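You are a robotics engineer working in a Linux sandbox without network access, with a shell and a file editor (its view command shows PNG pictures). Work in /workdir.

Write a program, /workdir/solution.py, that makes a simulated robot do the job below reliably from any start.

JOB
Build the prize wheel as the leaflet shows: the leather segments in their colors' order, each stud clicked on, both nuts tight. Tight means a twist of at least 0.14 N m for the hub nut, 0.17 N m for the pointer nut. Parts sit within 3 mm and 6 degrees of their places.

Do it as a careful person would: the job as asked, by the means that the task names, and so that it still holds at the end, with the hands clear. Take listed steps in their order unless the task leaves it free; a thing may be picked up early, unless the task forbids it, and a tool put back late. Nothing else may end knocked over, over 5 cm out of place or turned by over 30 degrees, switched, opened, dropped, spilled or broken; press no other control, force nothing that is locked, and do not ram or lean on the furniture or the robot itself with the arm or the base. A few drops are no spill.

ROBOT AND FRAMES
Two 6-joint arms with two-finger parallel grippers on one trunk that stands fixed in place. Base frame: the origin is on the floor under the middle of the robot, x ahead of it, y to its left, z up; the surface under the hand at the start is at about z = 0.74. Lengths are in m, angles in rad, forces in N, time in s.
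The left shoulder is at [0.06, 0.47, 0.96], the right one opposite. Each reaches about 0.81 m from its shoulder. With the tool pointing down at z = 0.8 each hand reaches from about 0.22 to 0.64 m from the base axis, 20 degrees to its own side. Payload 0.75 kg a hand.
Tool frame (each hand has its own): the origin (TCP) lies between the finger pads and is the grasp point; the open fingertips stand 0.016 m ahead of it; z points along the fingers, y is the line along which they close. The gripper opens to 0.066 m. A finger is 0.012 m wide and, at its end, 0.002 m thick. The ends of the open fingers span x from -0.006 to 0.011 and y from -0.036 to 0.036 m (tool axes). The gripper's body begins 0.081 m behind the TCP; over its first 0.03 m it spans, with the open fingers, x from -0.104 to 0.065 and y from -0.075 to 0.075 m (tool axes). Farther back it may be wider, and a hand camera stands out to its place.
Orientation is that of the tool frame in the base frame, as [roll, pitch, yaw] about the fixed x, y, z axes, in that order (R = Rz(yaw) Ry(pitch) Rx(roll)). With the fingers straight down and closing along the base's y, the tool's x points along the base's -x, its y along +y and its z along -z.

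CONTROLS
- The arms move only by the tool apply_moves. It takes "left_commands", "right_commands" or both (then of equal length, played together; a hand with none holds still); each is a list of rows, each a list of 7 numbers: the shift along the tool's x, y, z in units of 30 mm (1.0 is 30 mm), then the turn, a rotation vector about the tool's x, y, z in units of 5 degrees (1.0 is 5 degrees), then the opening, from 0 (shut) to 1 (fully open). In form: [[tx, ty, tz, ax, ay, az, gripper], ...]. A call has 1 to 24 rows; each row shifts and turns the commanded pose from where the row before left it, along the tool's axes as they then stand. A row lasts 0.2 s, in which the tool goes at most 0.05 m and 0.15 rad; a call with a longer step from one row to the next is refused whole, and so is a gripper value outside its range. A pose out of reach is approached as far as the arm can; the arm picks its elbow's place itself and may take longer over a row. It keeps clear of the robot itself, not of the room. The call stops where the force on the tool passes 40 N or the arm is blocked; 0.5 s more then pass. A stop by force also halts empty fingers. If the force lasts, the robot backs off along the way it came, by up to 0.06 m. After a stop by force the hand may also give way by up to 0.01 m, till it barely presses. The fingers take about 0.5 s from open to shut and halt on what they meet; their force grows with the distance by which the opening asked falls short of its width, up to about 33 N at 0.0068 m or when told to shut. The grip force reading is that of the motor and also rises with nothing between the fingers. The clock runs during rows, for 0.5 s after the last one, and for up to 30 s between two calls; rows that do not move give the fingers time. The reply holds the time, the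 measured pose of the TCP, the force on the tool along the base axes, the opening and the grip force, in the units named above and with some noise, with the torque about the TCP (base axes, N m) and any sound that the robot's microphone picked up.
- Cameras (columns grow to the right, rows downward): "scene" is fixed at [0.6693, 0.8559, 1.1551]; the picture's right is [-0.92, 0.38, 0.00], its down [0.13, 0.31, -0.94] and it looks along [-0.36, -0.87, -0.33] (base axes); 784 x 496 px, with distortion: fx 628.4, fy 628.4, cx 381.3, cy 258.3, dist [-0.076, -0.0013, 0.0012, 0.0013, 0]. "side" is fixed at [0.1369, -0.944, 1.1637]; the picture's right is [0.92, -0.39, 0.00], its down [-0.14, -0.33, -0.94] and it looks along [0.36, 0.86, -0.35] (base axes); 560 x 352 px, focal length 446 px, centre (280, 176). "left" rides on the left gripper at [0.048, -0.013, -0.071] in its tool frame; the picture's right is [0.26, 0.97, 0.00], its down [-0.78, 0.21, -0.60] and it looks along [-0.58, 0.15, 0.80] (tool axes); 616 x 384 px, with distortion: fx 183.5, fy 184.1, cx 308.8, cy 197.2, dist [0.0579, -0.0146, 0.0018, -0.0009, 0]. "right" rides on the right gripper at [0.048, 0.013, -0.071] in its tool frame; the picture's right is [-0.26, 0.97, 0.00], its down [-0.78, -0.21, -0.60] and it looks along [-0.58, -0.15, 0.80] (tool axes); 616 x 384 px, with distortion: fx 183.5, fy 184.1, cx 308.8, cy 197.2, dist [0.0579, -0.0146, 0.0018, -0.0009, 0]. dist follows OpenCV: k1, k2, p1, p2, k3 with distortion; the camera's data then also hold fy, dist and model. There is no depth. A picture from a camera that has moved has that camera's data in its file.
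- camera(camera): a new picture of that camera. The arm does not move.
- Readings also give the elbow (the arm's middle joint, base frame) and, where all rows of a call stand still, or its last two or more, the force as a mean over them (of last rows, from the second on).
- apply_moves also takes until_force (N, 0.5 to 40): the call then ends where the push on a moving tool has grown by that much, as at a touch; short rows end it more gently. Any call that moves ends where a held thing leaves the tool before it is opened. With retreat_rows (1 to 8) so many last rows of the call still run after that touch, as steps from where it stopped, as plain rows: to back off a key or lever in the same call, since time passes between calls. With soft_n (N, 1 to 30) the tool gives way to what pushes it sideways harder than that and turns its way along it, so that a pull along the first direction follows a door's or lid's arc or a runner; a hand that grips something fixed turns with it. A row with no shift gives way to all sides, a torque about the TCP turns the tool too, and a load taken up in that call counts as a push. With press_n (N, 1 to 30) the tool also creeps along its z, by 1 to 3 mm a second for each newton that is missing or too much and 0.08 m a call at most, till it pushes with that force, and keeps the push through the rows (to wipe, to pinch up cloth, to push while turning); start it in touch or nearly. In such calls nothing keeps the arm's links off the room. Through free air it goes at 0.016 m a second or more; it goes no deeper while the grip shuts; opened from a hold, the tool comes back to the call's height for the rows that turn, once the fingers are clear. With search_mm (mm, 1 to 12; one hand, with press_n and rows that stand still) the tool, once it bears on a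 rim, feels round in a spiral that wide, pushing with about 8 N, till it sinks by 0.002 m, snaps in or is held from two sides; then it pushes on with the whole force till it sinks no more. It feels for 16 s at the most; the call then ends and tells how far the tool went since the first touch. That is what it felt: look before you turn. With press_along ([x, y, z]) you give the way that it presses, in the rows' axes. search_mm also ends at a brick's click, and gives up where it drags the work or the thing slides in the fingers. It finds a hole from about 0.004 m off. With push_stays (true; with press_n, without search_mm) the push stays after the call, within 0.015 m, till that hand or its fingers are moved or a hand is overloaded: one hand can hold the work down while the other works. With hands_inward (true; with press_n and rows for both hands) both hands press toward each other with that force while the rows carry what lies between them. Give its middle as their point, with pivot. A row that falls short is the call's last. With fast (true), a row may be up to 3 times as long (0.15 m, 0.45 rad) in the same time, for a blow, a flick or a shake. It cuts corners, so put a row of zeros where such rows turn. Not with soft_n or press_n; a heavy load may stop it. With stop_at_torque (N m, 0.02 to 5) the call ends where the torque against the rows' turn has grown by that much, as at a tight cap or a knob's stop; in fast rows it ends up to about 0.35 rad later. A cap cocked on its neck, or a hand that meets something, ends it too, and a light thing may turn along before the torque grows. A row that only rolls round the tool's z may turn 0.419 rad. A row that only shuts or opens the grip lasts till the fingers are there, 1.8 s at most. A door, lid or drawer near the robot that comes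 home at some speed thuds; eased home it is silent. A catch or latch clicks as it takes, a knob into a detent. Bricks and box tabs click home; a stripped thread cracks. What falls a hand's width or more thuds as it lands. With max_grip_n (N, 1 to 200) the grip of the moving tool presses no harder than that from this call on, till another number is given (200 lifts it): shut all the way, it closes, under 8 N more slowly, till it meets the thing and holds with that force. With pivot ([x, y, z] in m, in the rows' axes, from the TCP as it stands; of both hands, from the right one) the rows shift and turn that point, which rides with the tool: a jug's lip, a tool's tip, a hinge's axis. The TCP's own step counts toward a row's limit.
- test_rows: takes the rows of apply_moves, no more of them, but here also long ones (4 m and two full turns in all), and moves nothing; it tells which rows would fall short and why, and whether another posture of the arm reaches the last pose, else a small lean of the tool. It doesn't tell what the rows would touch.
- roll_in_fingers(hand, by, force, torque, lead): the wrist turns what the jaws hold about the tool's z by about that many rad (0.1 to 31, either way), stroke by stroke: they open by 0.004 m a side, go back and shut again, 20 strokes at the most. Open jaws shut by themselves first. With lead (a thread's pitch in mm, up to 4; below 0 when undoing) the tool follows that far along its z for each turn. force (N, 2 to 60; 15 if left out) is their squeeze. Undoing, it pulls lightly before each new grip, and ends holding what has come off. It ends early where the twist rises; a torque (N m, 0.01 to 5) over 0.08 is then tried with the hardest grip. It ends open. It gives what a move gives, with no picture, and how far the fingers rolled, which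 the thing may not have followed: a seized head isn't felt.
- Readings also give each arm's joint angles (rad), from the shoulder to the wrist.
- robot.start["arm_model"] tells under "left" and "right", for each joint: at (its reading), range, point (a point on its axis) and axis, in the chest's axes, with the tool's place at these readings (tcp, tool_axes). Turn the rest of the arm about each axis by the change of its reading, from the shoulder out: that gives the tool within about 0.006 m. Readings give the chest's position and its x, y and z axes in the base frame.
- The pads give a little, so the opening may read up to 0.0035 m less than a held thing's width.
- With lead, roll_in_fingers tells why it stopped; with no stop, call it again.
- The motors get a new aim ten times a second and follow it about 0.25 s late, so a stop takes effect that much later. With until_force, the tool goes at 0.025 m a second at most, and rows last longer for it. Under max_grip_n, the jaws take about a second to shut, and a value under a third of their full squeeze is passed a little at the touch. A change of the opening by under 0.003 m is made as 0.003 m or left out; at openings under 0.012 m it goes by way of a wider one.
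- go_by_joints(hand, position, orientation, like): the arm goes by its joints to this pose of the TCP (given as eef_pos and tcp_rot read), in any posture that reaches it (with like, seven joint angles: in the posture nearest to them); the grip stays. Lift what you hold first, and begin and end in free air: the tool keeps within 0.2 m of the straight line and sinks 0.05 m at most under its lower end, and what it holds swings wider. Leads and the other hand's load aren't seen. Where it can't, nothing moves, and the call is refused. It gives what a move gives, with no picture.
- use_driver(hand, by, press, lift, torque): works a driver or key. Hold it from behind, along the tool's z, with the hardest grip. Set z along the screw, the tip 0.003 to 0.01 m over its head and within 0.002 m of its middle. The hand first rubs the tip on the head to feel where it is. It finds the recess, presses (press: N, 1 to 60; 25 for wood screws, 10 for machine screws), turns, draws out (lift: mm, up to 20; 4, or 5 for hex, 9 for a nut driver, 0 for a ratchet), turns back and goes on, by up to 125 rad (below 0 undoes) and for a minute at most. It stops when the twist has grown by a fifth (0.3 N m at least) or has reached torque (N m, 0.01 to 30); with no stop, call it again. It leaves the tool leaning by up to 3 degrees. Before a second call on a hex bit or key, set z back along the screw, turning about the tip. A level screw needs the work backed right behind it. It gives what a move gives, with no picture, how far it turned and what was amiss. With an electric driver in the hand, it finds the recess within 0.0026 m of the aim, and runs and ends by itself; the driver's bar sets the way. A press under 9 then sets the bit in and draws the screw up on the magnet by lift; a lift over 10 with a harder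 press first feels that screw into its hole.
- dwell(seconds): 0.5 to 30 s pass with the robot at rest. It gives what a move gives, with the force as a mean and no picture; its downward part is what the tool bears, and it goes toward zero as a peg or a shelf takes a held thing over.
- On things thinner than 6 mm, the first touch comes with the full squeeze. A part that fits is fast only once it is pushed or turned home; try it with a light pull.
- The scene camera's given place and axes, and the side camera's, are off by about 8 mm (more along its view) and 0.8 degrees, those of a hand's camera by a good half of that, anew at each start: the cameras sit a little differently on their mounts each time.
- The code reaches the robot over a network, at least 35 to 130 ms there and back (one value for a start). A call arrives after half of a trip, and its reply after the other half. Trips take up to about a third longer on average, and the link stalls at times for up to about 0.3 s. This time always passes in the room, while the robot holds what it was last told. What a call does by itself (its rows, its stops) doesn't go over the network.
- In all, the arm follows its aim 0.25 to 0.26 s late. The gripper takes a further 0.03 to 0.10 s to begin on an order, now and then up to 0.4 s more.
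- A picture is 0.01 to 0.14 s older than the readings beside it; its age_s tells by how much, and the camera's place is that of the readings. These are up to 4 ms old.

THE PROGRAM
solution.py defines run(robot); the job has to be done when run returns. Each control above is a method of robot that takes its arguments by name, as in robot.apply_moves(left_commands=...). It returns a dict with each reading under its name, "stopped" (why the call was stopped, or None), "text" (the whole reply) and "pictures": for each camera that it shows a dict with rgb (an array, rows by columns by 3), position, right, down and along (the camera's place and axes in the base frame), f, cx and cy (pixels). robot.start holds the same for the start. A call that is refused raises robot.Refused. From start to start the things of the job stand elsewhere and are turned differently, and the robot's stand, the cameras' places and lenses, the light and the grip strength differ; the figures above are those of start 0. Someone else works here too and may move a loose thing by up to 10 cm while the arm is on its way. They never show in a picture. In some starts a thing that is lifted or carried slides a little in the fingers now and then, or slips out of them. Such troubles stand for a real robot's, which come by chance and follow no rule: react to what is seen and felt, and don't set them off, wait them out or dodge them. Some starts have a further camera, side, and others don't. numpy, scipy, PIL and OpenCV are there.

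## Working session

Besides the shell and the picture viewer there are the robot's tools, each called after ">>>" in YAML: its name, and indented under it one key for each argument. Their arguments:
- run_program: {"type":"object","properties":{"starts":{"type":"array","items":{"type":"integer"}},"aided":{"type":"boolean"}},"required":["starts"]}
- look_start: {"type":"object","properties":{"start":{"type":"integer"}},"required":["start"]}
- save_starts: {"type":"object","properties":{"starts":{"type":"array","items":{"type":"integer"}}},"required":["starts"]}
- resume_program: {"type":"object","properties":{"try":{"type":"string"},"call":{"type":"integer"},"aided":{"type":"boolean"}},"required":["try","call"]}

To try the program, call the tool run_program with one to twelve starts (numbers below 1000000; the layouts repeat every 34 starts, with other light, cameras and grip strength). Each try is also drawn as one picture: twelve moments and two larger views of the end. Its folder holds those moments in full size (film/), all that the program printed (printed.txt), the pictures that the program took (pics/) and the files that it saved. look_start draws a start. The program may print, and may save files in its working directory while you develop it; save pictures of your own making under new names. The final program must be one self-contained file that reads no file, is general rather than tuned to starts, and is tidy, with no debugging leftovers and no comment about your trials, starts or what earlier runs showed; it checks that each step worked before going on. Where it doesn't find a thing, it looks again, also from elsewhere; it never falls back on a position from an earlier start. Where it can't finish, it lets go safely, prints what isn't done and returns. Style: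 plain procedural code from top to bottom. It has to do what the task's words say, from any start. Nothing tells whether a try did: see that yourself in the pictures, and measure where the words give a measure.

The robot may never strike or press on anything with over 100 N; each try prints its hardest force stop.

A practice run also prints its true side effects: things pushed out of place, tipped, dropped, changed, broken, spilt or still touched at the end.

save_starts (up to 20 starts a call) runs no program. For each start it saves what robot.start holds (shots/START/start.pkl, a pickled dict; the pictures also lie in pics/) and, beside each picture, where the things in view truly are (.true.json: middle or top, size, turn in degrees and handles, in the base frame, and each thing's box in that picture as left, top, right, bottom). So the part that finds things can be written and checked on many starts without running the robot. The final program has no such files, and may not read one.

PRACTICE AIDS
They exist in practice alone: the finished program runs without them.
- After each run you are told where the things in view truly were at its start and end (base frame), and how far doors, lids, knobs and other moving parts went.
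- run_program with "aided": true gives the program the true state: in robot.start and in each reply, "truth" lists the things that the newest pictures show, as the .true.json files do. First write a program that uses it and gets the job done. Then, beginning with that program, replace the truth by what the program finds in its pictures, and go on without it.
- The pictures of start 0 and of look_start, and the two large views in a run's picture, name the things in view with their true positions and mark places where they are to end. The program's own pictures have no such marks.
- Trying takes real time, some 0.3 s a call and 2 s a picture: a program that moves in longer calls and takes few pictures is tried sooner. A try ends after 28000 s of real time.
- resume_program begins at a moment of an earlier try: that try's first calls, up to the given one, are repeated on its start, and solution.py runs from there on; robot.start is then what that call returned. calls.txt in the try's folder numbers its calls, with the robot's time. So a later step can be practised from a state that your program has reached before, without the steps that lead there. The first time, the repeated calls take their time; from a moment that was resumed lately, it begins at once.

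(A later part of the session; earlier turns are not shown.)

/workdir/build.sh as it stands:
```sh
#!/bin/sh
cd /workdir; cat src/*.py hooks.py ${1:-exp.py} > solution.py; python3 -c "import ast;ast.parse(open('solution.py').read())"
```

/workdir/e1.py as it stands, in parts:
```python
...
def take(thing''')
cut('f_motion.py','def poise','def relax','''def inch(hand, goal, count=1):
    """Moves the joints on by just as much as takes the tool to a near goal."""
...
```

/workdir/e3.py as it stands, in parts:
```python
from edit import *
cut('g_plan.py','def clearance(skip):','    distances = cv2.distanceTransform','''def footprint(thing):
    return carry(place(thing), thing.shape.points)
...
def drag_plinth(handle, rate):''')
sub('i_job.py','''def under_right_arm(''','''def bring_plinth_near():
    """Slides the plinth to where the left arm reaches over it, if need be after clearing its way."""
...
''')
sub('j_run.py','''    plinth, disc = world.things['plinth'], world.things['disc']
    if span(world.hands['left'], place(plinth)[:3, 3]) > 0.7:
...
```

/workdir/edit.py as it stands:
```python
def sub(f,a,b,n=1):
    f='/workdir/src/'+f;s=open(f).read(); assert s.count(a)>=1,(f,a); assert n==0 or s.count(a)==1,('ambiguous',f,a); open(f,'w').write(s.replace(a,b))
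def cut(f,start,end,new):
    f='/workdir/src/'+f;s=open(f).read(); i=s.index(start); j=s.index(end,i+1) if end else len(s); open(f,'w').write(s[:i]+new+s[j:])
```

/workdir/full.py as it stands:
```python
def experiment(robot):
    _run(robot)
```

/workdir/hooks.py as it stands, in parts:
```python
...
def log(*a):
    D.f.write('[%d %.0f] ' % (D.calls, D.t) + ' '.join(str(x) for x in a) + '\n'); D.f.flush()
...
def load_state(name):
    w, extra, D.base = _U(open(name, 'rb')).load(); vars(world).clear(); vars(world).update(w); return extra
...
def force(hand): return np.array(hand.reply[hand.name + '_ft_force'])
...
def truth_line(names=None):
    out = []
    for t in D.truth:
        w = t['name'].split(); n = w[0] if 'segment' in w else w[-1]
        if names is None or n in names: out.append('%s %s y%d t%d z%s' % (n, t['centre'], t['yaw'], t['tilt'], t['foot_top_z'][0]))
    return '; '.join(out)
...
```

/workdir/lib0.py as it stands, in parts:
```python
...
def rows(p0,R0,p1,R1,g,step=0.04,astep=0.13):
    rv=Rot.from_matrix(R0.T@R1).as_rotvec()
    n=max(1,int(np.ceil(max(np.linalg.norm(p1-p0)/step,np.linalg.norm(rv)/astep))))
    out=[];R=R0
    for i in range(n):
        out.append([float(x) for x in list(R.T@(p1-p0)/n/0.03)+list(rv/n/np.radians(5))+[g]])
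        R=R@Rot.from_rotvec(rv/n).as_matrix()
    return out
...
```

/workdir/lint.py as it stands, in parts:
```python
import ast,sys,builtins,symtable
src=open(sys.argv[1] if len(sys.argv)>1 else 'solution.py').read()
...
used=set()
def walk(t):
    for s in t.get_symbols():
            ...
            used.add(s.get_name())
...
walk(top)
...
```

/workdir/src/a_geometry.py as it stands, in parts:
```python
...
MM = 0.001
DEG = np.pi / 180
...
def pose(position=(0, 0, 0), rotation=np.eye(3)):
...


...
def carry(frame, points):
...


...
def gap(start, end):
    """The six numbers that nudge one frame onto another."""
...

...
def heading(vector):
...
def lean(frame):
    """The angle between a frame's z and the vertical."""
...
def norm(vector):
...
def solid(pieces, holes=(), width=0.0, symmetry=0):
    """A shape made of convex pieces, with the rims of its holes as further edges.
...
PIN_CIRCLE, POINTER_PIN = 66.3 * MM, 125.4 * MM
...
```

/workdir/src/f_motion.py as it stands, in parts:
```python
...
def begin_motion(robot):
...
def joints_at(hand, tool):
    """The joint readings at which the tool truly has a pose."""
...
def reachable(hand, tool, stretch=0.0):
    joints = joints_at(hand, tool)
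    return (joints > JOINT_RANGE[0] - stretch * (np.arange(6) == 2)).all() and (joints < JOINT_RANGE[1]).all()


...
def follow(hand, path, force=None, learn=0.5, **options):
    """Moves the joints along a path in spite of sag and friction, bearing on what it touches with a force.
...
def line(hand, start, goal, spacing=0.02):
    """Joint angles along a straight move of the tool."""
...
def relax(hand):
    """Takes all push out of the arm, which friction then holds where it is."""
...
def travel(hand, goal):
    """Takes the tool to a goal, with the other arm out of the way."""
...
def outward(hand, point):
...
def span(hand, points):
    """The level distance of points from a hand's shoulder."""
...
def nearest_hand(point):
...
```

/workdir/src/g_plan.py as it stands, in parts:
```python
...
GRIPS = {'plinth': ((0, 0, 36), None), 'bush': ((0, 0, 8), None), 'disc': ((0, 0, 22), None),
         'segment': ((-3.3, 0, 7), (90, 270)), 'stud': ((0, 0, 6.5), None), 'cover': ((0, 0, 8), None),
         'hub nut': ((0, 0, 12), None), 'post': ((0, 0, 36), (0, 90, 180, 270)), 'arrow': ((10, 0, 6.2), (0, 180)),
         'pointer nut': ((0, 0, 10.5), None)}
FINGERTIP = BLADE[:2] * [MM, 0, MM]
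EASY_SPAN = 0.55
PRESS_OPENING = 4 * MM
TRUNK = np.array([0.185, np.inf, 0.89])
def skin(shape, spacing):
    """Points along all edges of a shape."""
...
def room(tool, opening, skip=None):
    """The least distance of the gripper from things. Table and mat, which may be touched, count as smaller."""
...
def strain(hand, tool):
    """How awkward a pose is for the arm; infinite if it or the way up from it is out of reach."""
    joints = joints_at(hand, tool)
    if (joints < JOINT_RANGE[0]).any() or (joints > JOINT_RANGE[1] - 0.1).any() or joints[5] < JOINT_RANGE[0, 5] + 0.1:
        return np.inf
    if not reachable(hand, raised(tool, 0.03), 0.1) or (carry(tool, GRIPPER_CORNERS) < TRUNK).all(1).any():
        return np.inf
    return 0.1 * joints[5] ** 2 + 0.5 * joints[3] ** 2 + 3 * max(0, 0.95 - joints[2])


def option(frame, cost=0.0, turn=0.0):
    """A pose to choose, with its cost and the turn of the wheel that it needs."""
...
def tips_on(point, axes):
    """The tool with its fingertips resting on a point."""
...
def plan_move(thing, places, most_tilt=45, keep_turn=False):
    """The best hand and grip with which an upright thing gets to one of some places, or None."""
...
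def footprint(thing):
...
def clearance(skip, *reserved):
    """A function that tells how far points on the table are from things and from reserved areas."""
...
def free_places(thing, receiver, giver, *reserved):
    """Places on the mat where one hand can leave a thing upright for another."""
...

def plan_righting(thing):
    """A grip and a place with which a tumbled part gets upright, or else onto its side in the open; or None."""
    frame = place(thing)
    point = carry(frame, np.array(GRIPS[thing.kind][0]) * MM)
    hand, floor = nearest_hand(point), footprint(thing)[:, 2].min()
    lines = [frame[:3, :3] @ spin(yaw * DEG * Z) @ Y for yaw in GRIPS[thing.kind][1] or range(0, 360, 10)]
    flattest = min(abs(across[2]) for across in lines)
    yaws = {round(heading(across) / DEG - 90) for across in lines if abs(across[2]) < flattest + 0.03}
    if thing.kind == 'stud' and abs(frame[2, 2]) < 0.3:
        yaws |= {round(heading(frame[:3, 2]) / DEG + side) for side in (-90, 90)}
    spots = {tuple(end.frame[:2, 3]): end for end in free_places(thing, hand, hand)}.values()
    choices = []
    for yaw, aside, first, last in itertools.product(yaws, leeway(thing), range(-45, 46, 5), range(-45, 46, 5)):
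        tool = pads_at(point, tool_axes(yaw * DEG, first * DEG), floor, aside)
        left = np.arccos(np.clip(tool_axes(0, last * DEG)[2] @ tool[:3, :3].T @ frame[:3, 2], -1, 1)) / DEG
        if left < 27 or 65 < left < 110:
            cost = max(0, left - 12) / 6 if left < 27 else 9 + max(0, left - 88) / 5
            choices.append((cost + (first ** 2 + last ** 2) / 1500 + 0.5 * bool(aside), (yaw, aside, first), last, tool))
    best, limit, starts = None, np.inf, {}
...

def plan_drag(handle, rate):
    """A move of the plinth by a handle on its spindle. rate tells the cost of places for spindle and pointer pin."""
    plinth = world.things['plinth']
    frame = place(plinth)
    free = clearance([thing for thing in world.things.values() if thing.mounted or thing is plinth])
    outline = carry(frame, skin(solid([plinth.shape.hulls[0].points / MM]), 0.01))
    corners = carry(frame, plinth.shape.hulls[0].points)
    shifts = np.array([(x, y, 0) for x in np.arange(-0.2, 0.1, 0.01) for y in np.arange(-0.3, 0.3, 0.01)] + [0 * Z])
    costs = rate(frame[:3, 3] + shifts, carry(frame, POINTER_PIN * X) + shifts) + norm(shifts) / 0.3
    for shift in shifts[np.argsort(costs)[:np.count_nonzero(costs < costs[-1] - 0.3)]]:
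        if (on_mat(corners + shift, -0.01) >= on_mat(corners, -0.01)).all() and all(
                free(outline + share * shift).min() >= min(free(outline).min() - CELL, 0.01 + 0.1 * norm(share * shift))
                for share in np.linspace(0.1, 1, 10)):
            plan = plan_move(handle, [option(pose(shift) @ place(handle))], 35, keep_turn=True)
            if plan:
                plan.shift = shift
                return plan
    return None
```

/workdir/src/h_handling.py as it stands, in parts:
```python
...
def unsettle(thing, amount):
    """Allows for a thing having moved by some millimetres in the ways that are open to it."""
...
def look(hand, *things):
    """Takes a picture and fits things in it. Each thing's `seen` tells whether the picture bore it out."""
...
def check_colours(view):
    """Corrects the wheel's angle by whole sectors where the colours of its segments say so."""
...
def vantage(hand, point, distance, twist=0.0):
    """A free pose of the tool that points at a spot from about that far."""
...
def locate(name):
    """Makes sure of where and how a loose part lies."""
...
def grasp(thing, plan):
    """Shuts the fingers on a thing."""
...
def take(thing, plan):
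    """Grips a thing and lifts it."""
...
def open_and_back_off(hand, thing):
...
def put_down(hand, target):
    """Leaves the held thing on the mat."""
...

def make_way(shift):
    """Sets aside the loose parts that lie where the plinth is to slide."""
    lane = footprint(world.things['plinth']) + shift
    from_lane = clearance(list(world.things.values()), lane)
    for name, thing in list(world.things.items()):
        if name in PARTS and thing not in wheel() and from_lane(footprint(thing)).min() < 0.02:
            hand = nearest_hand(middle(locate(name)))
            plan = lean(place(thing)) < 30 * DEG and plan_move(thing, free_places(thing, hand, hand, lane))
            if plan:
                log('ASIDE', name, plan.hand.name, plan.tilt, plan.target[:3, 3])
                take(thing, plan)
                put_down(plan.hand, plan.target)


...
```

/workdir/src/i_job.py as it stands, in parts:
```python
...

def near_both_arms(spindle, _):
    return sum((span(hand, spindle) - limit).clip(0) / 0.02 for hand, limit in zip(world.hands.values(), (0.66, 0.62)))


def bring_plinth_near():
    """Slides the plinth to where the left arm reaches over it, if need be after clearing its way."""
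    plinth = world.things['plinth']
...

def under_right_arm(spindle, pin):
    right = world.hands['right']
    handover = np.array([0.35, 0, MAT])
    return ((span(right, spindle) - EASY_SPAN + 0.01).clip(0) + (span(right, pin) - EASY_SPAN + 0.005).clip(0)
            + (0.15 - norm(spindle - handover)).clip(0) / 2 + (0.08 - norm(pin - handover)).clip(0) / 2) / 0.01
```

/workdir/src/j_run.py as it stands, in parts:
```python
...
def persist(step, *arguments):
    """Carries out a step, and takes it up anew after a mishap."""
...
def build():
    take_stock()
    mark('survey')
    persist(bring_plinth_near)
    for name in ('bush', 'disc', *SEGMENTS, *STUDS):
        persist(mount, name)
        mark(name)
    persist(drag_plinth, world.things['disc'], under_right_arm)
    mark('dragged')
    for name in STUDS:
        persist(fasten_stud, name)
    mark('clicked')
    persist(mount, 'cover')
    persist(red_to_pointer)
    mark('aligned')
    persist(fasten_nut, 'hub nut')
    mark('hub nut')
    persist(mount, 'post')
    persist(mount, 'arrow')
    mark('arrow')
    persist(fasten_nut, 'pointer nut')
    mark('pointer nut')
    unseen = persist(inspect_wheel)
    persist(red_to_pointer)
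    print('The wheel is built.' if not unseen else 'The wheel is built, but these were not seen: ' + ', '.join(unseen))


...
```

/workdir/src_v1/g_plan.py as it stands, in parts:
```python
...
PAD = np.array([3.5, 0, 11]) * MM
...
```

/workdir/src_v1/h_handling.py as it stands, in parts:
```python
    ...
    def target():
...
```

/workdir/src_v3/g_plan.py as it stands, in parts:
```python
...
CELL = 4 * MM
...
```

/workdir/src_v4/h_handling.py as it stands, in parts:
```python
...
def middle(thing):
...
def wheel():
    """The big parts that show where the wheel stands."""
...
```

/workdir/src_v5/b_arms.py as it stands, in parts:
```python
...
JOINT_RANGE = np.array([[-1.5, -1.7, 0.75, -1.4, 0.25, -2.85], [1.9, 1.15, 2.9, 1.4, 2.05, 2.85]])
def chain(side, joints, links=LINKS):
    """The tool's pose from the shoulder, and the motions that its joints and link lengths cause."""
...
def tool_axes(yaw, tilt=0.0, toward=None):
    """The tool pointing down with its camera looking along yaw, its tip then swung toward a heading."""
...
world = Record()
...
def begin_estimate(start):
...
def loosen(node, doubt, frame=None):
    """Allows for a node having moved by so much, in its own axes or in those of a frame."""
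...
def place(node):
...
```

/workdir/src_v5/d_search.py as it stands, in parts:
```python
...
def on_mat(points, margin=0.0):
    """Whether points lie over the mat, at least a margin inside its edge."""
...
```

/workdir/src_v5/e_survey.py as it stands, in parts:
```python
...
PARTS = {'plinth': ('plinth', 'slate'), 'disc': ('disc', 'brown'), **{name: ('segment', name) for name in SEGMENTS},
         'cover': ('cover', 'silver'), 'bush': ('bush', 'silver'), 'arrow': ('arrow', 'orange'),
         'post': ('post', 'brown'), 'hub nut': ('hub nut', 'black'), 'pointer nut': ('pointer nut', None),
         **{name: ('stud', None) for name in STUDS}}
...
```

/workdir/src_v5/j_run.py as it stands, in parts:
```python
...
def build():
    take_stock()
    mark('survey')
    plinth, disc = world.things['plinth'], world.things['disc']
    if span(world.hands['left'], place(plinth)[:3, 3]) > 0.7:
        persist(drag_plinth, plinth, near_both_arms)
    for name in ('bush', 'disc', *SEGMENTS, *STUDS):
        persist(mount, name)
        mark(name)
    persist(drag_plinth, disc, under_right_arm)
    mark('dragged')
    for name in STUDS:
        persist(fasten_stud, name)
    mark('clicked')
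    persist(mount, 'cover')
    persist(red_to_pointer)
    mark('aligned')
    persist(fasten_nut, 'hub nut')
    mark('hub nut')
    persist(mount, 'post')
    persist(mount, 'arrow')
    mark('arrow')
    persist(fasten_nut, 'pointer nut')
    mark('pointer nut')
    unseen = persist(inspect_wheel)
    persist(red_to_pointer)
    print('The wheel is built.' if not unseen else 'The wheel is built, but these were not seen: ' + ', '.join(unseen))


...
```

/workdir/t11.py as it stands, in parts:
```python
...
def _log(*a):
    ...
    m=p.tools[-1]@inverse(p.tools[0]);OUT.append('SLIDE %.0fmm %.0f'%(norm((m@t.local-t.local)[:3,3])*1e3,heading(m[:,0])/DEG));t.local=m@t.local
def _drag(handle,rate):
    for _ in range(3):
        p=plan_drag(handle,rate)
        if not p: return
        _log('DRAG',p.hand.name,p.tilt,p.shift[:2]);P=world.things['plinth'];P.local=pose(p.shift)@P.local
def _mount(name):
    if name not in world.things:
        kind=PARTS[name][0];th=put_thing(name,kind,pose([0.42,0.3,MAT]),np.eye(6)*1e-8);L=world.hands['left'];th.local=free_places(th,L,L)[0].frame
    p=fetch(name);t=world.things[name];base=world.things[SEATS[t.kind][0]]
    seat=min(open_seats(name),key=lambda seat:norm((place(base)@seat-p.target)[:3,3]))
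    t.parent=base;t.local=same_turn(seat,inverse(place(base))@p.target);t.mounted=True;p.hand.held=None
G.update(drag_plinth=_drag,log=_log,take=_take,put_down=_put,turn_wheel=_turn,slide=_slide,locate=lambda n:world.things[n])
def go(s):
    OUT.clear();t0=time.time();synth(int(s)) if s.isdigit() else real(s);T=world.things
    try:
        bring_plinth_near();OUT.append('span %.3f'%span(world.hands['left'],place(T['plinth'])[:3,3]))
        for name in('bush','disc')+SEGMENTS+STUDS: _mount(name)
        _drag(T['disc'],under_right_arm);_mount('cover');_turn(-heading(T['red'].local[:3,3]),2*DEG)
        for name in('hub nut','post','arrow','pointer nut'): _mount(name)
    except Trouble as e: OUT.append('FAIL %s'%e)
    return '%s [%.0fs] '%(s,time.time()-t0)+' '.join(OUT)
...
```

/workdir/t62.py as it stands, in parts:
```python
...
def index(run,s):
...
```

View /workdir/v/a.png

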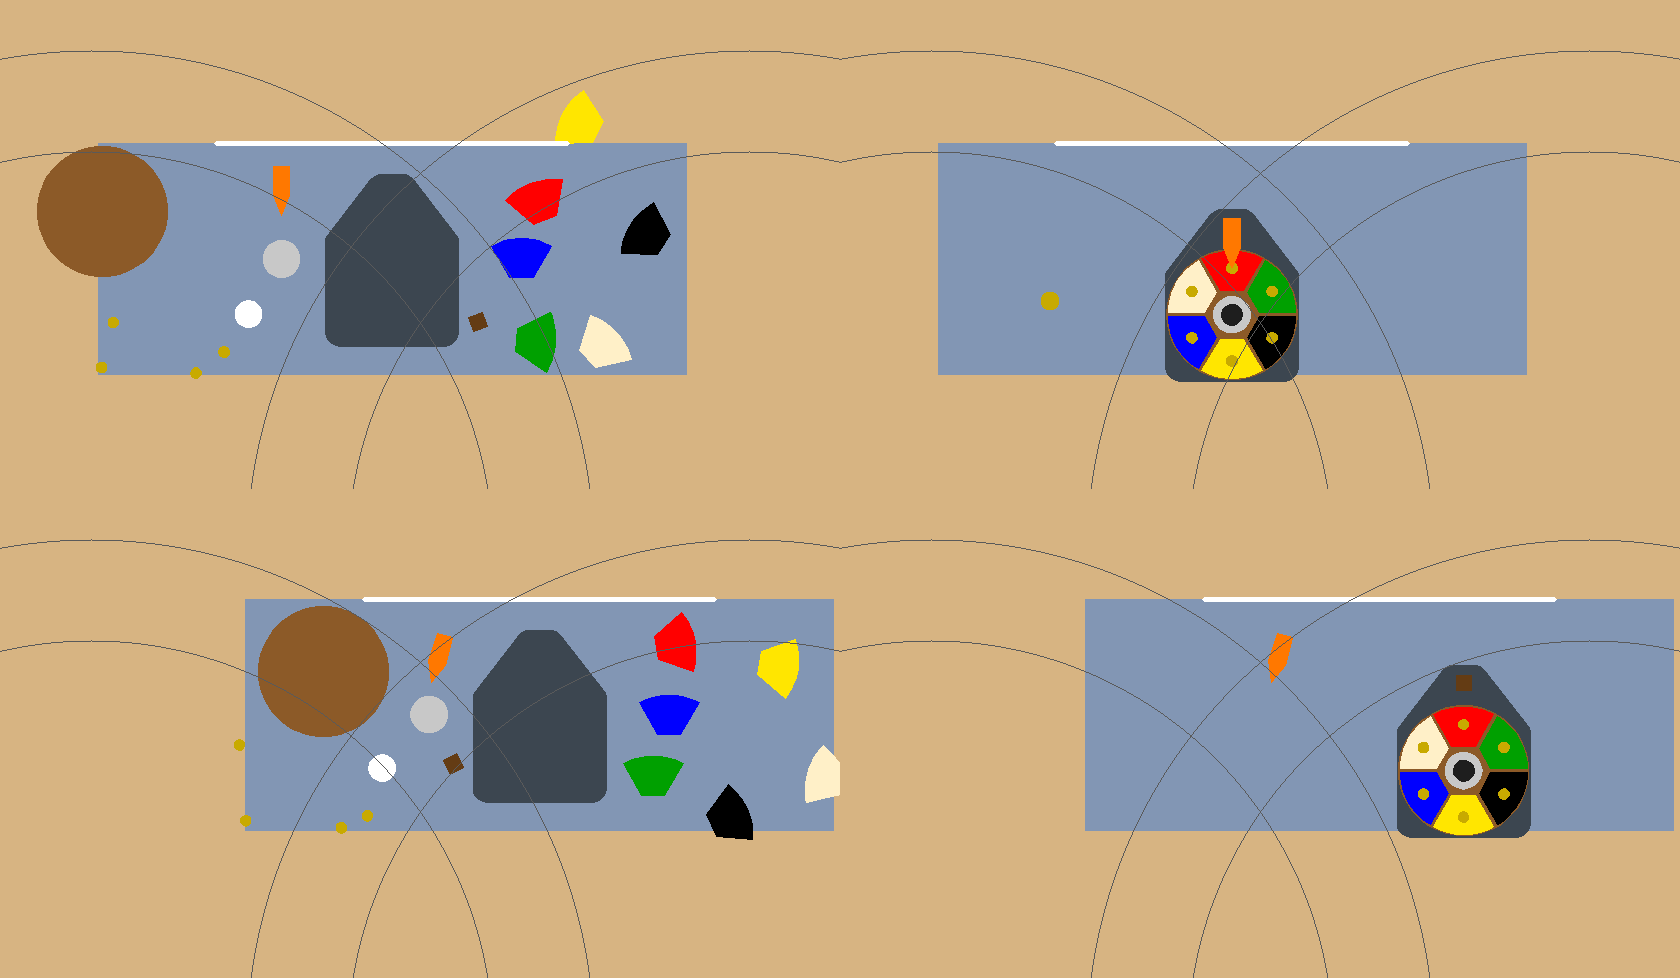

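```bash
cd /workdir && cat > e4.py <<'E'
from edit import *
s=open('src/g_plan.py').read()
s=s[:s.index('def plan_drag(')]+'''def plan_drag(handle, rate, fixed):
    """A move of the plinth by a handle on its spindle, with the parts that are in its way; or None.

    rate tells the cost of places for spindle and pointer pin. The things in fixed stay where they are.
    """
    plinth, things = world.things['plinth'], list(world.things.values())
    frame, shares = place(plinth), np.linspace(0.1, 1, 10)
    outline = carry(frame, skin(solid([plinth.shape.hulls[0].points / MM]), 0.01))
    corners = carry(frame, plinth.shape.hulls[0].points)
    loose = {thing: clearance(things, footprint(thing)) for thing in things
             if thing.kind not in ('mat', 'plinth') and not thing.mounted}
    shifts = np.array([(x, y, 0) for x in np.arange(-0.2, 0.1, 0.01) for y in np.arange(-0.3, 0.3, 0.01)] + [0 * Z])
    costs = rate(frame[:3, 3] + shifts, carry(frame, POINTER_PIN * X) + shifts) + norm(shifts) / 0.3
    choices = []
    for shift, cost in zip(shifts, costs):
        if cost < costs[-1] - 0.5 and (on_mat(corners + shift, -0.01) >= on_mat(corners, -0.01)).all():
            swept, margins = outline + shares[:, None, None] * shift, 0.01 + 0.1 * shares * norm(shift)
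            in_way = [thing for thing, free in loose.items()
                      if (free(swept).min(1) < np.minimum(free(outline).min() - CELL, margins)).any()]
            choices.append((cost + sum(np.inf if thing in fixed else 1.5 for thing in in_way), shift, in_way))
    for cost, shift, in_way in sorted(choices, key=lambda choice: choice[0]):
        plan = cost < costs[-1] - 0.5 and plan_move(handle, [option(pose(shift) @ place(handle))], 35, keep_turn=True)
        if plan:
            plan.shift, plan.in_way, plan.lane = shift, in_way, np.vstack([corners, corners + shift])
            return plan
    return None
'''
open('src/g_plan.py','w').write(s)
sub('g_plan.py','def plan_righting(thing):','def plan_righting(thing, *reserved):')
sub('g_plan.py','free_places(thing, hand, hand)}','free_places(thing, hand, hand, *reserved)}')
s=open('src/h_handling.py').read()
s=s[:s.index('def make_way(')]+'''def set_aside(thing, lane):
    """Moves a loose part out of a lane, if it can be gripped."""
    hand = nearest_hand(middle(locate(thing.name)))
    if lean(place(thing)) > 30 * DEG:
        plan = plan_righting(thing, lane)
    else:
        plan = plan_move(thing, free_places(thing, hand, hand, lane))
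    if plan:
        log('ASIDE', thing.name, plan.hand.name, plan.cost, plan.target[:3, 3])
        take(thing, plan)
        put_down(plan.hand, plan.target)


def drag(handle, plan):
    """Slides the plinth over the mat by a handle on its spindle."""
    plinth, hand = world.things['plinth'], plan.hand
    log('DRAG', hand.name, plan.tilt, plan.shift)
    grasp(handle, plan)
    start, lag = place(hand), 0
    goal = pose(plan.shift) @ start
    for _ in range(4):
        path = np.array(line(hand, place(hand), goal, 0.008)) + lag
        follow(hand, [*path, path[-1]], force=2.5 * plan.shift / norm(plan.shift) - 2 * Z)
        log('dragged', (place(hand) - start)[:3, 3], force(hand))
        lag += joints_at(hand, goal) - hand.joints
        if norm((goal - place(hand))[:2, 3]) < 6 * MM:
            break
    relax(hand)
    plinth.local = pose((carry(place(hand), PAD) - carry(start, PAD)) * [1, 1, 0]) @ plinth.local
    loosen(plinth, [3 * MM, 3 * MM, 0, 0, 0, 0.03 + 0.6 * norm(plan.shift)])
    unsettle(world.things['disc'], 5)
    open_and_back_off(hand, handle)
    travel(hand, vantage(hand, place(plinth)[:3, 3] + 0.06 * Z, 0.11, 0.0))
    check_colours(look(hand, world.things['mat'], *wheel()))
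    log('plinth', place(plinth)[:3, 3], heading(place(plinth)[:3, 0]) / DEG, truth_line(['plinth', 'disc']))


def move_plinth(handle, rate):
    """Clears the plinth's way and slides it, for as long as that improves its place."""
    fixed = [thing for thing in world.things.values() if thing.name not in PARTS]
    for _ in range(5):
        plan = plan_drag(handle, rate, fixed)
        if plan is None:
            return
        for thing in plan.in_way:
            set_aside(thing, plan.lane)
            fixed.append(thing)
        if not plan.in_way:
            drag(handle, plan)
'''
open('src/h_handling.py','w').write(s)
cut('i_job.py','def near_both_arms(','def under_right_arm(','''def near_both_arms(spindle, _):
    left, right = (span(hand, spindle) for hand in world.hands.values())
    return ((left - 0.7).clip(0) * 4 + (left - 0.66).clip(0) + (right - 0.62).clip(0)) / 0.02


''')
sub('j_run.py','''    persist(bring_plinth_near)
''','''    plinth, disc = world.things['plinth'], world.things['disc']
    if span(world.hands['left'], place(plinth)[:3, 3]) > 0.7:
        persist(move_plinth, plinth, near_both_arms)
''')
sub('j_run.py',"persist(drag_plinth, world.things['disc'], under_right_arm)","persist(move_plinth, disc, under_right_arm)")
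s=open('t11.py').read()
s=s.replace("bring_plinth_near();","span(world.hands['left'],place(T['plinth'])[:3,3])>0.7 and move_plinth(T['plinth'],near_both_arms);").replace("_drag(T['disc'],under_right_arm)","move_plinth(T['disc'],under_right_arm)").replace("drag_plinth=_drag","drag=_drag")
a=s.index('def _drag');b=s.index('def _mount')
s=s[:a]+'''def _drag(handle,p):
    _log('DRAG',p.hand.name,p.tilt,p.shift[:2]);P=world.things['plinth'];P.local=pose(p.shift)@P.local
'''+s[b:]
open('t11.py','w').write(s)
E
python3 e4.py; cat edit.py; tail -22 src/i_job.py; cat > t80.py <<'E'
from t11 import *
load_state('/tmp/fail29.pkl')
th=world.things['arrow'];F=place(th);print(F[:3,3],heading(F[:3,0])/DEG)
top = carry(F, np.array([*GRIPS[th.kind][0][:2], 0]) * MM + th.shape.height * Z)
for h in world.hands.values():
    print(h.name,span(h,top))
    for tilt in range(30,70,5):
        tool=tips_on(top,tool_axes(outward(h,top),tilt*DEG));print(tilt,joints_at(h,tool),strain(h,tool),room(tool,0.014,th))
E
python3 t80.py
```

```text
def sub(f,a,b,n=1):
    f='/workdir/src/'+f;s=open(f).read(); assert s.count(a)>=1,(f,a); assert n==0 or s.count(a)==1,('ambiguous',f,a); open(f,'w').write(s.replace(a,b))
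def cut(f,start,end,new):
    f='/workdir/src/'+f;s=open(f).read(); i=s.index(start); j=s.index(end,i+1) if end else len(s); open(f,'w').write(s[:i]+new+s[j:])
        travel(hand, on_nut(nut, outward(hand, middle(nut))))
    else:
        hand, nut = put_on(name)
    mark(name + '_on')
    screw_down(hand, nut)
    open_and_back_off(hand, nut)


def red_to_pointer():
    turn_wheel(-heading(world.things['red'].local[:3, 3]), 1.8 * DEG)


def near_both_arms(spindle, _):
    left, right = (span(hand, spindle) for hand in world.hands.values())
    return ((left - 0.7).clip(0) * 4 + (left - 0.66).clip(0) + (right - 0.62).clip(0)) / 0.02


def under_right_arm(spindle, pin):
    right = world.hands['right']
    handover = np.array([0.35, 0, MAT])
    return ((span(right, spindle) - EASY_SPAN + 0.01).clip(0) + (span(right, pin) - EASY_SPAN + 0.005).clip(0)
            + (0.15 - norm(spindle - handover)).clip(0) / 2 + (0.08 - norm(pin - handover)).clip(0) / 2) / 0.01
[ 0.63  -0.033  0.752] 164.00000000000003
left 0.7507102703219662
30 [0.728 1.385 0.196 0.    1.037 0.   ] inf 0.01400000000000002
35 [ 0.728  1.401  0.196 -0.     0.934  0.   ] inf 0.01400000000000013
40 [ 0.728  1.419  0.196 -0.     0.829  0.   ] inf 0.01400000000000002
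45 [ 0.728  1.331  0.416 -0.     0.609  0.   ] inf 0.01400000000000002
50 [ 0.728  1.239  0.65   0.     0.38  -0.   ] inf 0.01400000000000002
55 [ 0.728  1.201  0.781 -0.     0.2    0.   ] inf 0.01400000000000002
60 [ 0.728  1.186  0.869 -0.     0.039  0.   ] inf 0.013915974847693142
65 [ 0.728  1.187  0.929 -3.142  0.11   3.142] inf 0.004150104536091777
right 0.7124511170813455
30 [0.666 1.386 0.196 0.    1.036 0.   ] inf 0.01400000000000002
35 [ 0.666  1.191  0.623 -0.     0.717  0.   ] inf 0.01400000000000013
40 [ 0.666  1.117  0.811 -0.     0.515  0.   ] inf 0.01400000000000002
45 [ 0.666  1.075  0.943 -0.     0.338  0.   ] inf 0.01400000000000002
50 [0.666 1.051 1.044 0.    0.174 0.   ] inf 0.01400000000000002
55 [ 0.666  1.041  1.121 -0.     0.019  0.   ] inf 0.01400000000000002
60 [ 0.666  1.043  1.18  -3.142  0.129 -3.142] inf 0.013915974847693142
65 [ 0.666  1.056  1.221 -3.142  0.27  -3.142] inf 0.004150104536091777
```

```bash
cd /workdir && python3 - <<'E'
import pickle
s=pickle.load(open('shots/0/start.pkl','rb'))
for j in s['arm_model']['right']['joints']: print(j)
E
grep -n "JOINT_RANGE = " src_v*/b_arms.py
```

```text
src_v1/b_arms.py:8:JOINT_RANGE = np.array([[-1.5, -1.7, 0.75, -1.4, 0.25, -2.85], [1.9, 1.15, 2.9, 1.4, 2.05, 2.85]])
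src_v2/b_arms.py:8:JOINT_RANGE = np.array([[-1.5, -1.7, 0.75, -1.4, 0.25, -2.85], [1.9, 1.15, 2.9, 1.4, 2.05, 2.85]])
src_v3/b_arms.py:8:JOINT_RANGE = np.array([[-1.5, -1.7, 0.75, -1.4, 0.25, -2.85], [1.9, 1.15, 2.9, 1.4, 2.05, 2.85]])
src_v4/b_arms.py:8:JOINT_RANGE = np.array([[-1.5, -1.7, 0.75, -1.4, 0.25, -2.85], [1.9, 1.15, 2.9, 1.4, 2.05, 2.85]])
src_v5/b_arms.py:8:JOINT_RANGE = np.array([[-1.5, -1.7, 0.75, -1.4, 0.25, -2.85], [1.9, 1.15, 2.9, 1.4, 2.05, 2.85]])Traceback (most recent call last):
  File "<stdin>", line 3, in <module>
KeyError: 'joints'
```

```bash
cd /workdir && python3 - <<'E'
import pickle
s=pickle.load(open('shots/0/start.pkl','rb'))
m=s['arm_model']['right']
for k,v in m.items(): print(k,v)
E
python3 - <<'E'
import pickle,glob,numpy as np
np.set_printoptions(precision=2,suppress=True)
import sys
sys.path.insert(0,'/workdir')
J=[]
for f in glob.glob('/workdir/runs/03*_start*/drives.pkl')+glob.glob('/workdir/runs/02[89]*_start*/drives.pkl'):
    J+=[d[6] for d in pickle.load(open(f,'rb'))]
J=np.array(J);print(len(J),J.min(0),J.max(0))
print(J[np.argsort(-J[:,1])[:5]]);print(J[np.argsort(J[:,2])[:5]]);print(J[np.argsort(J[:,4])[:5]])
E
```

```text
at [1.04196, 0.14713, 0.0, 1.33727, 0.00087, 1.67901, 1.03742]
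range [[-3.05433, 3.05433], [-1.81514, 1.22173], [0.0, 0.0], [0.03491, 3.10669], [-3.05433, 3.05433], [-1.8326, 2.19911], [-3.05433, 3.05433]]
point [[0.06, -0.47, -0.0481], [0.06, -0.47, 0.0], [0.06, -0.47, 0.0], [0.1119, -0.3812, 0.288], [0.2124, -0.2091, 0.3053], [0.2627, -0.1231, 0.3139], [0.2614, -0.125, 0.2092]]
axis [[0.0, 0.0, 1.0], [-0.8634, 0.5045, 0.0], [0.0, 0.0, 0.0], [-0.8634, 0.5045, 0.0], [0.5026, 0.8602, 0.0862], [-0.8635, 0.5044, 0.0009], [-0.0118, -0.0185, -0.9998]]
slides [False, False, False, False, False, False, False]
tcp [0.2604, -0.1268, 0.1142]
tool_axes [[-0.9999, -0.0037, 0.0111], [-0.004, 0.9998, -0.0184], [-0.011, -0.0185, -0.9998]]
23987 [-0.37 -0.46  0.53 -1.27  0.25 -2.77] [1.33 1.07 2.61 1.34 1.79 2.76]
[[ 0.95  1.07  0.64 -0.08  1.49 -0.72]
 [ 0.95  1.07  0.64 -0.08  1.49 -0.73]
 [ 0.92  1.07  0.76  0.03  0.93  0.04]
 [ 0.92  1.07  0.77  0.03  0.92  0.05]
 [ 0.84  1.07  0.55  0.05  1.22 -0.23]]
[[ 0.97  1.05  0.53 -0.11  1.67 -0.25]
 [ 0.95  1.05  0.55 -0.08  1.6  -0.73]
 [ 0.84  1.06  0.55  0.05  1.21 -0.23]
 [ 0.84  1.07  0.55  0.05  1.22 -0.23]
 [ 0.94  0.96  0.55 -0.06  1.61 -1.5 ]]
[[ 0.79  0.42  2.15 -0.25  0.25  0.47]
 [ 0.86  0.45  2.09 -0.37  0.26  0.55]
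 [ 0.68  0.51  1.99  0.52  0.26 -0.72]
 [ 0.87  0.45  2.09 -0.36  0.26  0.55]
 [ 0.68  0.52  1.99  0.48  0.26 -0.72]]
```

```bash
cd /workdir && cat > exp.py <<'E'
def experiment(robot):
    begin_estimate(robot.start); begin_motion(robot)
    h=world.hands['right']
    for j1,j2,j4 in ((1.12,0.8,0.5),(1.16,0.8,0.5),(1.18,0.8,0.5),(1.2,0.8,0.5),(1.215,0.8,0.5),(1.24,0.8,0.5),(1.18,0.6,0.7),(1.18,0.45,0.7),(1.1,0.3,0.9),(1.1,0.9,0.15),(1.1,0.9,0.05)):
        goal=np.array([0.7,j1,j2,0,j4,0.]);start=h.joints;frame=chain(1,start)[0];rows=[]
        for share in np.arange(1,25)/24:
            before,frame=frame,chain(1,start+share*(goal-start))[0]
            rows.append([*(gap(before,frame)/np.repeat([0.03,5*DEG],3)).tolist(),1.0])
        r=robot.test_rows(right_commands=rows)
        print(j1,j2,j4,(h.shoulder@frame)[:3,3],'%.3f'%norm(frame[:2,3]),r['text'][:200])
E
./build.sh exp.py
```

```text
(no output)
```

>>> run_program:
  starts: [225]
  aided: true

```text
start 225: the program ran to its end; ended at 2 s after 11 calls; force stops 0; side effects: none; picture: runs/034_start225/film.png
truly, at the start (base frame, m): wheel plinth middle [0.478, 0.04, 0.8], turned -90.0 degrees; nylon bush middle [0.402, 0.265, 0.76], turned -90.0 degrees; wheel disc middle [0.54, 0.35, 0.769], turned -90.0 degrees; red leather segment middle [0.58, -0.131, 0.759], turned 122.0 degrees; cream leather segment middle [0.528, -0.259, 0.759], turned -156.0 degrees; blue leather segment middle [0.481, -0.145, 0.759], turned 0.0 degrees; yellow leather segment middle [0.513, -0.369, 0.759], turned 110.0 degrees; black leather segment middle [0.64, -0.295, 0.759], turned 31.0 degrees; green leather segment middle [0.338, -0.155, 0.759], turned 22.0 degrees; hub cover middle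 [0.48, 0.198, 0.761], turned -90.0 degrees; pointer post middle [0.408, 0.198, 0.782], turned -90.0 degrees; pointer arrow middle [0.574, 0.199, 0.757], turned -46.0 degrees; dome stud middle [0.307, 0.257, 0.747], turned -90.0 degrees; dome stud middle [0.414, 0.468, 0.747], turned -25.0 degrees; dome stud middle [0.453, 0.487, 0.748], turned 82.0 degrees; dome stud middle [0.327, 0.311, 0.759], turned -128.0 degrees
truly, at the end (base frame, m): wheel plinth middle [0.478, 0.04, 0.8], turned -90.0 degrees; nylon bush middle [0.402, 0.265, 0.76], turned -90.0 degrees; wheel disc middle [0.54, 0.35, 0.769], turned -90.0 degrees; red leather segment middle [0.58, -0.131, 0.759], turned 122.0 degrees; cream leather segment middle [0.528, -0.259, 0.759], turned -156.0 degrees; blue leather segment middle [0.481, -0.145, 0.759], turned 0.0 degrees; yellow leather segment middle [0.513, -0.369, 0.759], turned 110.0 degrees; black leather segment middle [0.64, -0.295, 0.759], turned 31.0 degrees; green leather segment middle [0.338, -0.155, 0.759], turned 22.0 degrees; hub cover middle [0.48, 0.198, 0.761], turned -90.0 degrees; pointer post middle [0.408, 0.198, 0.782], turned -90.0 degrees; pointer arrow middle [0.574, 0.199, 0.757], turned -46.0 degrees; dome stud middle [0.307, 0.257, 0.747], turned -90.0 degrees; dome stud middle [0.414, 0.468, 0.747], turned -25.0 degrees; dome stud middle [0.453, 0.487, 0.748], turned 82.0 degrees; dome stud middle [0.327, 0.311, 0.759], turned -128.0 degrees
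1.12 0.8 0.5 [ 0.603 -0.013  0.785] 0.710 every row is in reach
1.16 0.8 0.5 [ 0.597 -0.018  0.756] 0.702 every row is in reach
1.18 0.8 0.5 [ 0.594 -0.02   0.742] 0.698 every row is in reach
1.2 0.8 0.5 [ 0.59  -0.023  0.728] 0.693 every row is in reach
1.215 0.8 0.5 [ 0.588 -0.026  0.718] 0.690 every row is in reach
1.24 0.8 0.5 [ 0.583 -0.03   0.701] 0.684 every row is in reach
1.18 0.6 0.7 [ 0.608 -0.009  0.799] 0.716 every row is in reach
1.18 0.45 0.7 [0.629 0.01  0.864] 0.744 every row is in reach
1.1 0.3 0.9 [0.625 0.006 0.961] 0.739 every row is in reach
1.1 0.9 0.15 [0.622 0.003 0.809] 0.734 every row is in reach
1.1 0.9 0.05 [0.629 0.01  0.826] 0.744 every row is in reach
calls 11 pics 0 real 3
```

```bash
cd /workdir && cat > e5.py <<'E'
from edit import *
sub('b_arms.py','[1.9, 1.15, 2.9, 1.4, 2.05, 2.85]','[1.9, 1.19, 2.9, 1.4, 2.05, 2.85]')
sub('g_plan.py','''    if (joints < JOINT_RANGE[0]).any() or (joints > JOINT_RANGE[1] - 0.1).any() or joints[5] < JOINT_RANGE[0, 5] + 0.1:
''','''    if (joints < ROOMY_RANGE[0]).any() or (joints > ROOMY_RANGE[1]).any():
''')
sub('g_plan.py','''+ 3 * max(0, 0.95 - joints[2])''','''+ 3 * max(0, 0.95 - joints[2]) + 20 * max(0, joints[1] - 1.05)''')
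sub('g_plan.py','''EASY_SPAN = 0.55
''','''ROOMY_RANGE = JOINT_RANGE + [[0, 0, 0, 0, 0, 0.1], [-0.1, -0.05, -0.1, -0.1, -0.1, -0.1]]
EASY_SPAN = 0.55
''')
sub('f_motion.py','''JOINT_RANGE[0] - stretch * (np.arange(6) == 2)).all()''','''JOINT_RANGE[0] - [0, 0, stretch, 0, stretch / 2, 0]).all()''')
E
python3 e5.py; time timeout 570 python3 t11.py 29 25 runs/031_start224/st_survey.pkl 26
```

```text
29 [88s] ASIDE cover right 3.02 [ 0.51 -0.46  0.75] ASIDE post right 1.59 [ 0.44 -0.5   0.75] DRAG right 0 [-0.05  0.08] span 0.682 bus:r25/2.9 dis:l35/2.4 blu:r0/1.3 cre:r0/1.6 red:r5/2.0 gre:r0/1.5 bla:r0@-105/2.7 Dr Dr bla:r0/1.2 yel:r0/1.2 stu1:l-20/5.2 RELAY stud 1 left 0 8.9 [0.38 0.02 0.75] stu1:l20/2.6 stu2:l20/2.6 stu3:l20@-45/4.1 Dr stu3:l20/3.0 stu4:r20/2.6 stu5:l15@-90/3.8 Dr Dr stu5:l15/2.4 stu6:l-30/3.4 DRAG right 0 [ 0.  -0.2] cov:r0/0.0 Dr hub:- RELAY hub nut left 10 2.69 [ 0.39 -0.03  0.75] hub:r0/0.0 pos:r0/0.0 arr:- SLIDE 68mm 20 arr:r30/2.5 poi:- RELAY pointer nut left 15 2.76 [ 0.4  -0.04  0.75] poi:r0/0.0
25 [86s] span 0.581 bus:l5/1.3 dis:l5/0.5 blu:r5/2.3 cre:r-15/2.5 red:r-10@120/5.0 Dl Dl red:r-10/3.4 gre:r-15/2.5 bla:r0@105/3.5 Dl Dl bla:r0/2.0 yel:- SLIDE 39mm 35 yel:r35/3.8 stu1:l0/1.2 stu2:l0/1.2 stu3:l5/1.6 stu4:l10/2.0 stu5:l0@75/2.6 Dl Dl stu5:l0/1.2 stu6:l0@60/2.5 Dl stu6:l0/1.2 ASIDE post right 0.55 [ 0.56 -0.28  0.75] DRAG right 25 [-0.05 -0.23] cov:- RELAY cover left 5 1.47 [ 0.37 -0.02  0.75] cov:r0/0.0 Dr Dr hub:- RELAY hub nut left 0 1.13 [ 0.36 -0.01  0.75] hub:r0/0.0 pos:r0/0.0 arr:- RELAY arrow left 10 2.26 [ 0.37 -0.03  0.75] arr:r0/0.5 poi:- RELAY pointer nut left 0 1.13 [ 0.36 -0.01  0.75] poi:r0/0.0
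runs/031_start224/st_survey.pkl [160s] ASIDE cover right 1.61 [ 0.44 -0.46  0.75] ASIDE stud 2 right 0.72 [ 0.42 -0.35  0.75] DRAG right 0 [-0.05  0.05] span 0.713 bus:r10/1.8 dis:l45/3.9 blu:r0/1.3 cre:r0/1.8 red:r0/1.6 gre:r0/1.2 bla:r0/1.3 yel:r0/1.7 stu1:r5/1.7 stu2:r0/1.2 stu3:r0/1.3 stu4:l-35/3.7 stu5:r0/2.3 stu6:l-30@-75/4.8 RELAY stud 6 left 0 0.81 [ 0.35 -0.01  0.75] stu6:r0/1.2 DRAG right 0 [ 0.   -0.02] cov:r0/0.0 Dr hub:- RELAY hub nut left 0 0.71 [0.34 0.   0.75] hub:r0/0.0 pos:r0/0.2 arr:- SLIDE 75mm 35 arr:r25/2.1 poi:- RELAY pointer nut left 0 0.71 [ 0.35 -0.01  0.75] poi:r0/0.0
26 [86s] ASIDE cover right 2.43 [ 0.57 -0.42  0.75] ASIDE post right 1.17 [ 0.56 -0.5   0.75] DRAG right 0 [-0.05  0.07] span 0.655 bus:r20/2.5 dis:l25/1.9 blu:r0/1.3 cre:r0/1.3 red:r0/1.3 gre:r0/1.1 bla:r0/1.9 yel:- SLIDE 20mm 35 yel:r10/4.0 RELAY yellow right 10 2.3 [ 0.57 -0.3   0.75] yel:r0/1.7 RIGHT stud 1 left 3.31 10.0 stu1:l10/1.9 RIGHT stud 2 left 10.17 90.0 RIGHT stud 2 left 3.02 10.0 stu2:l15/2.4 stu3:l-20/3.0 stu4:l10@-90/3.4 Dr Dr stu4:l10/1.9 stu5:l10@-60/3.1 Dr stu5:l10/1.9 stu6:l10@-60/3.1 Dr stu6:l10/1.9 DRAG right 0 [ 0.  -0.1] cov:r0/0.0 Dr hub:- RELAY hub nut left 0 0.96 [ 0.36 -0.01  0.75] hub:r0/0.0 pos:r0/0.0 arr:- SLIDE 40mm 35 arr:r25/3.8 poi:- RELAY pointer nut left 0 0.98 [ 0.36 -0.01  0.75] poi:r0/0.0
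real	4m7.979s
user	6m47.654s
sys	0m0.313s
```

```bash
cd /workdir && ./build.sh full.py && python3 lint.py 2>&1 | grep -v "unused local" | head -5; for s in $(seq 216 227); do echo "$s $(tail -1 runs/031_start$s/log.txt) $(stat -c '%w %y' runs/031_start$s/log.txt | cut -c12-19,47-55)"; done
```

```text
unused ['CUBE', 'load_state', 'os', 'run']
216 [1282 2416] END 282 pics 3459 s real 05:04:46 06:02:24
217 [1010 1913] END 237 pics 2832 s real 05:04:53 05:52:05
218 [2711 5746] END 733 pics 6599 s real 05:04:01 06:54:00
219 [1686 3065] END 385 pics 4517 s real 05:03:53 06:19:10
220 [1460 2654] END 314 pics 4027 s real 05:03:04 06:10:11
221 [1778 3405] END 390 pics 4777 s real 05:04:01 06:23:38
222 [1061 1956] END 246 pics 2892 s real 05:04:56 05:53:08
223 [2209 4153] END 440 pics 5998 s real 05:04:01 06:43:59
224 [1249 1628] END 335 pics 2217 s real 05:04:55 05:41:53
225 [3128 5746] END 738 pics 6694 s real 05:03:03 06:54:37
226 [1618 3077] END 363 pics 4843 s real 05:03:02 06:23:45
227 [1788 3394] END 353 pics 4781 s real 05:03:02 06:22:43
```

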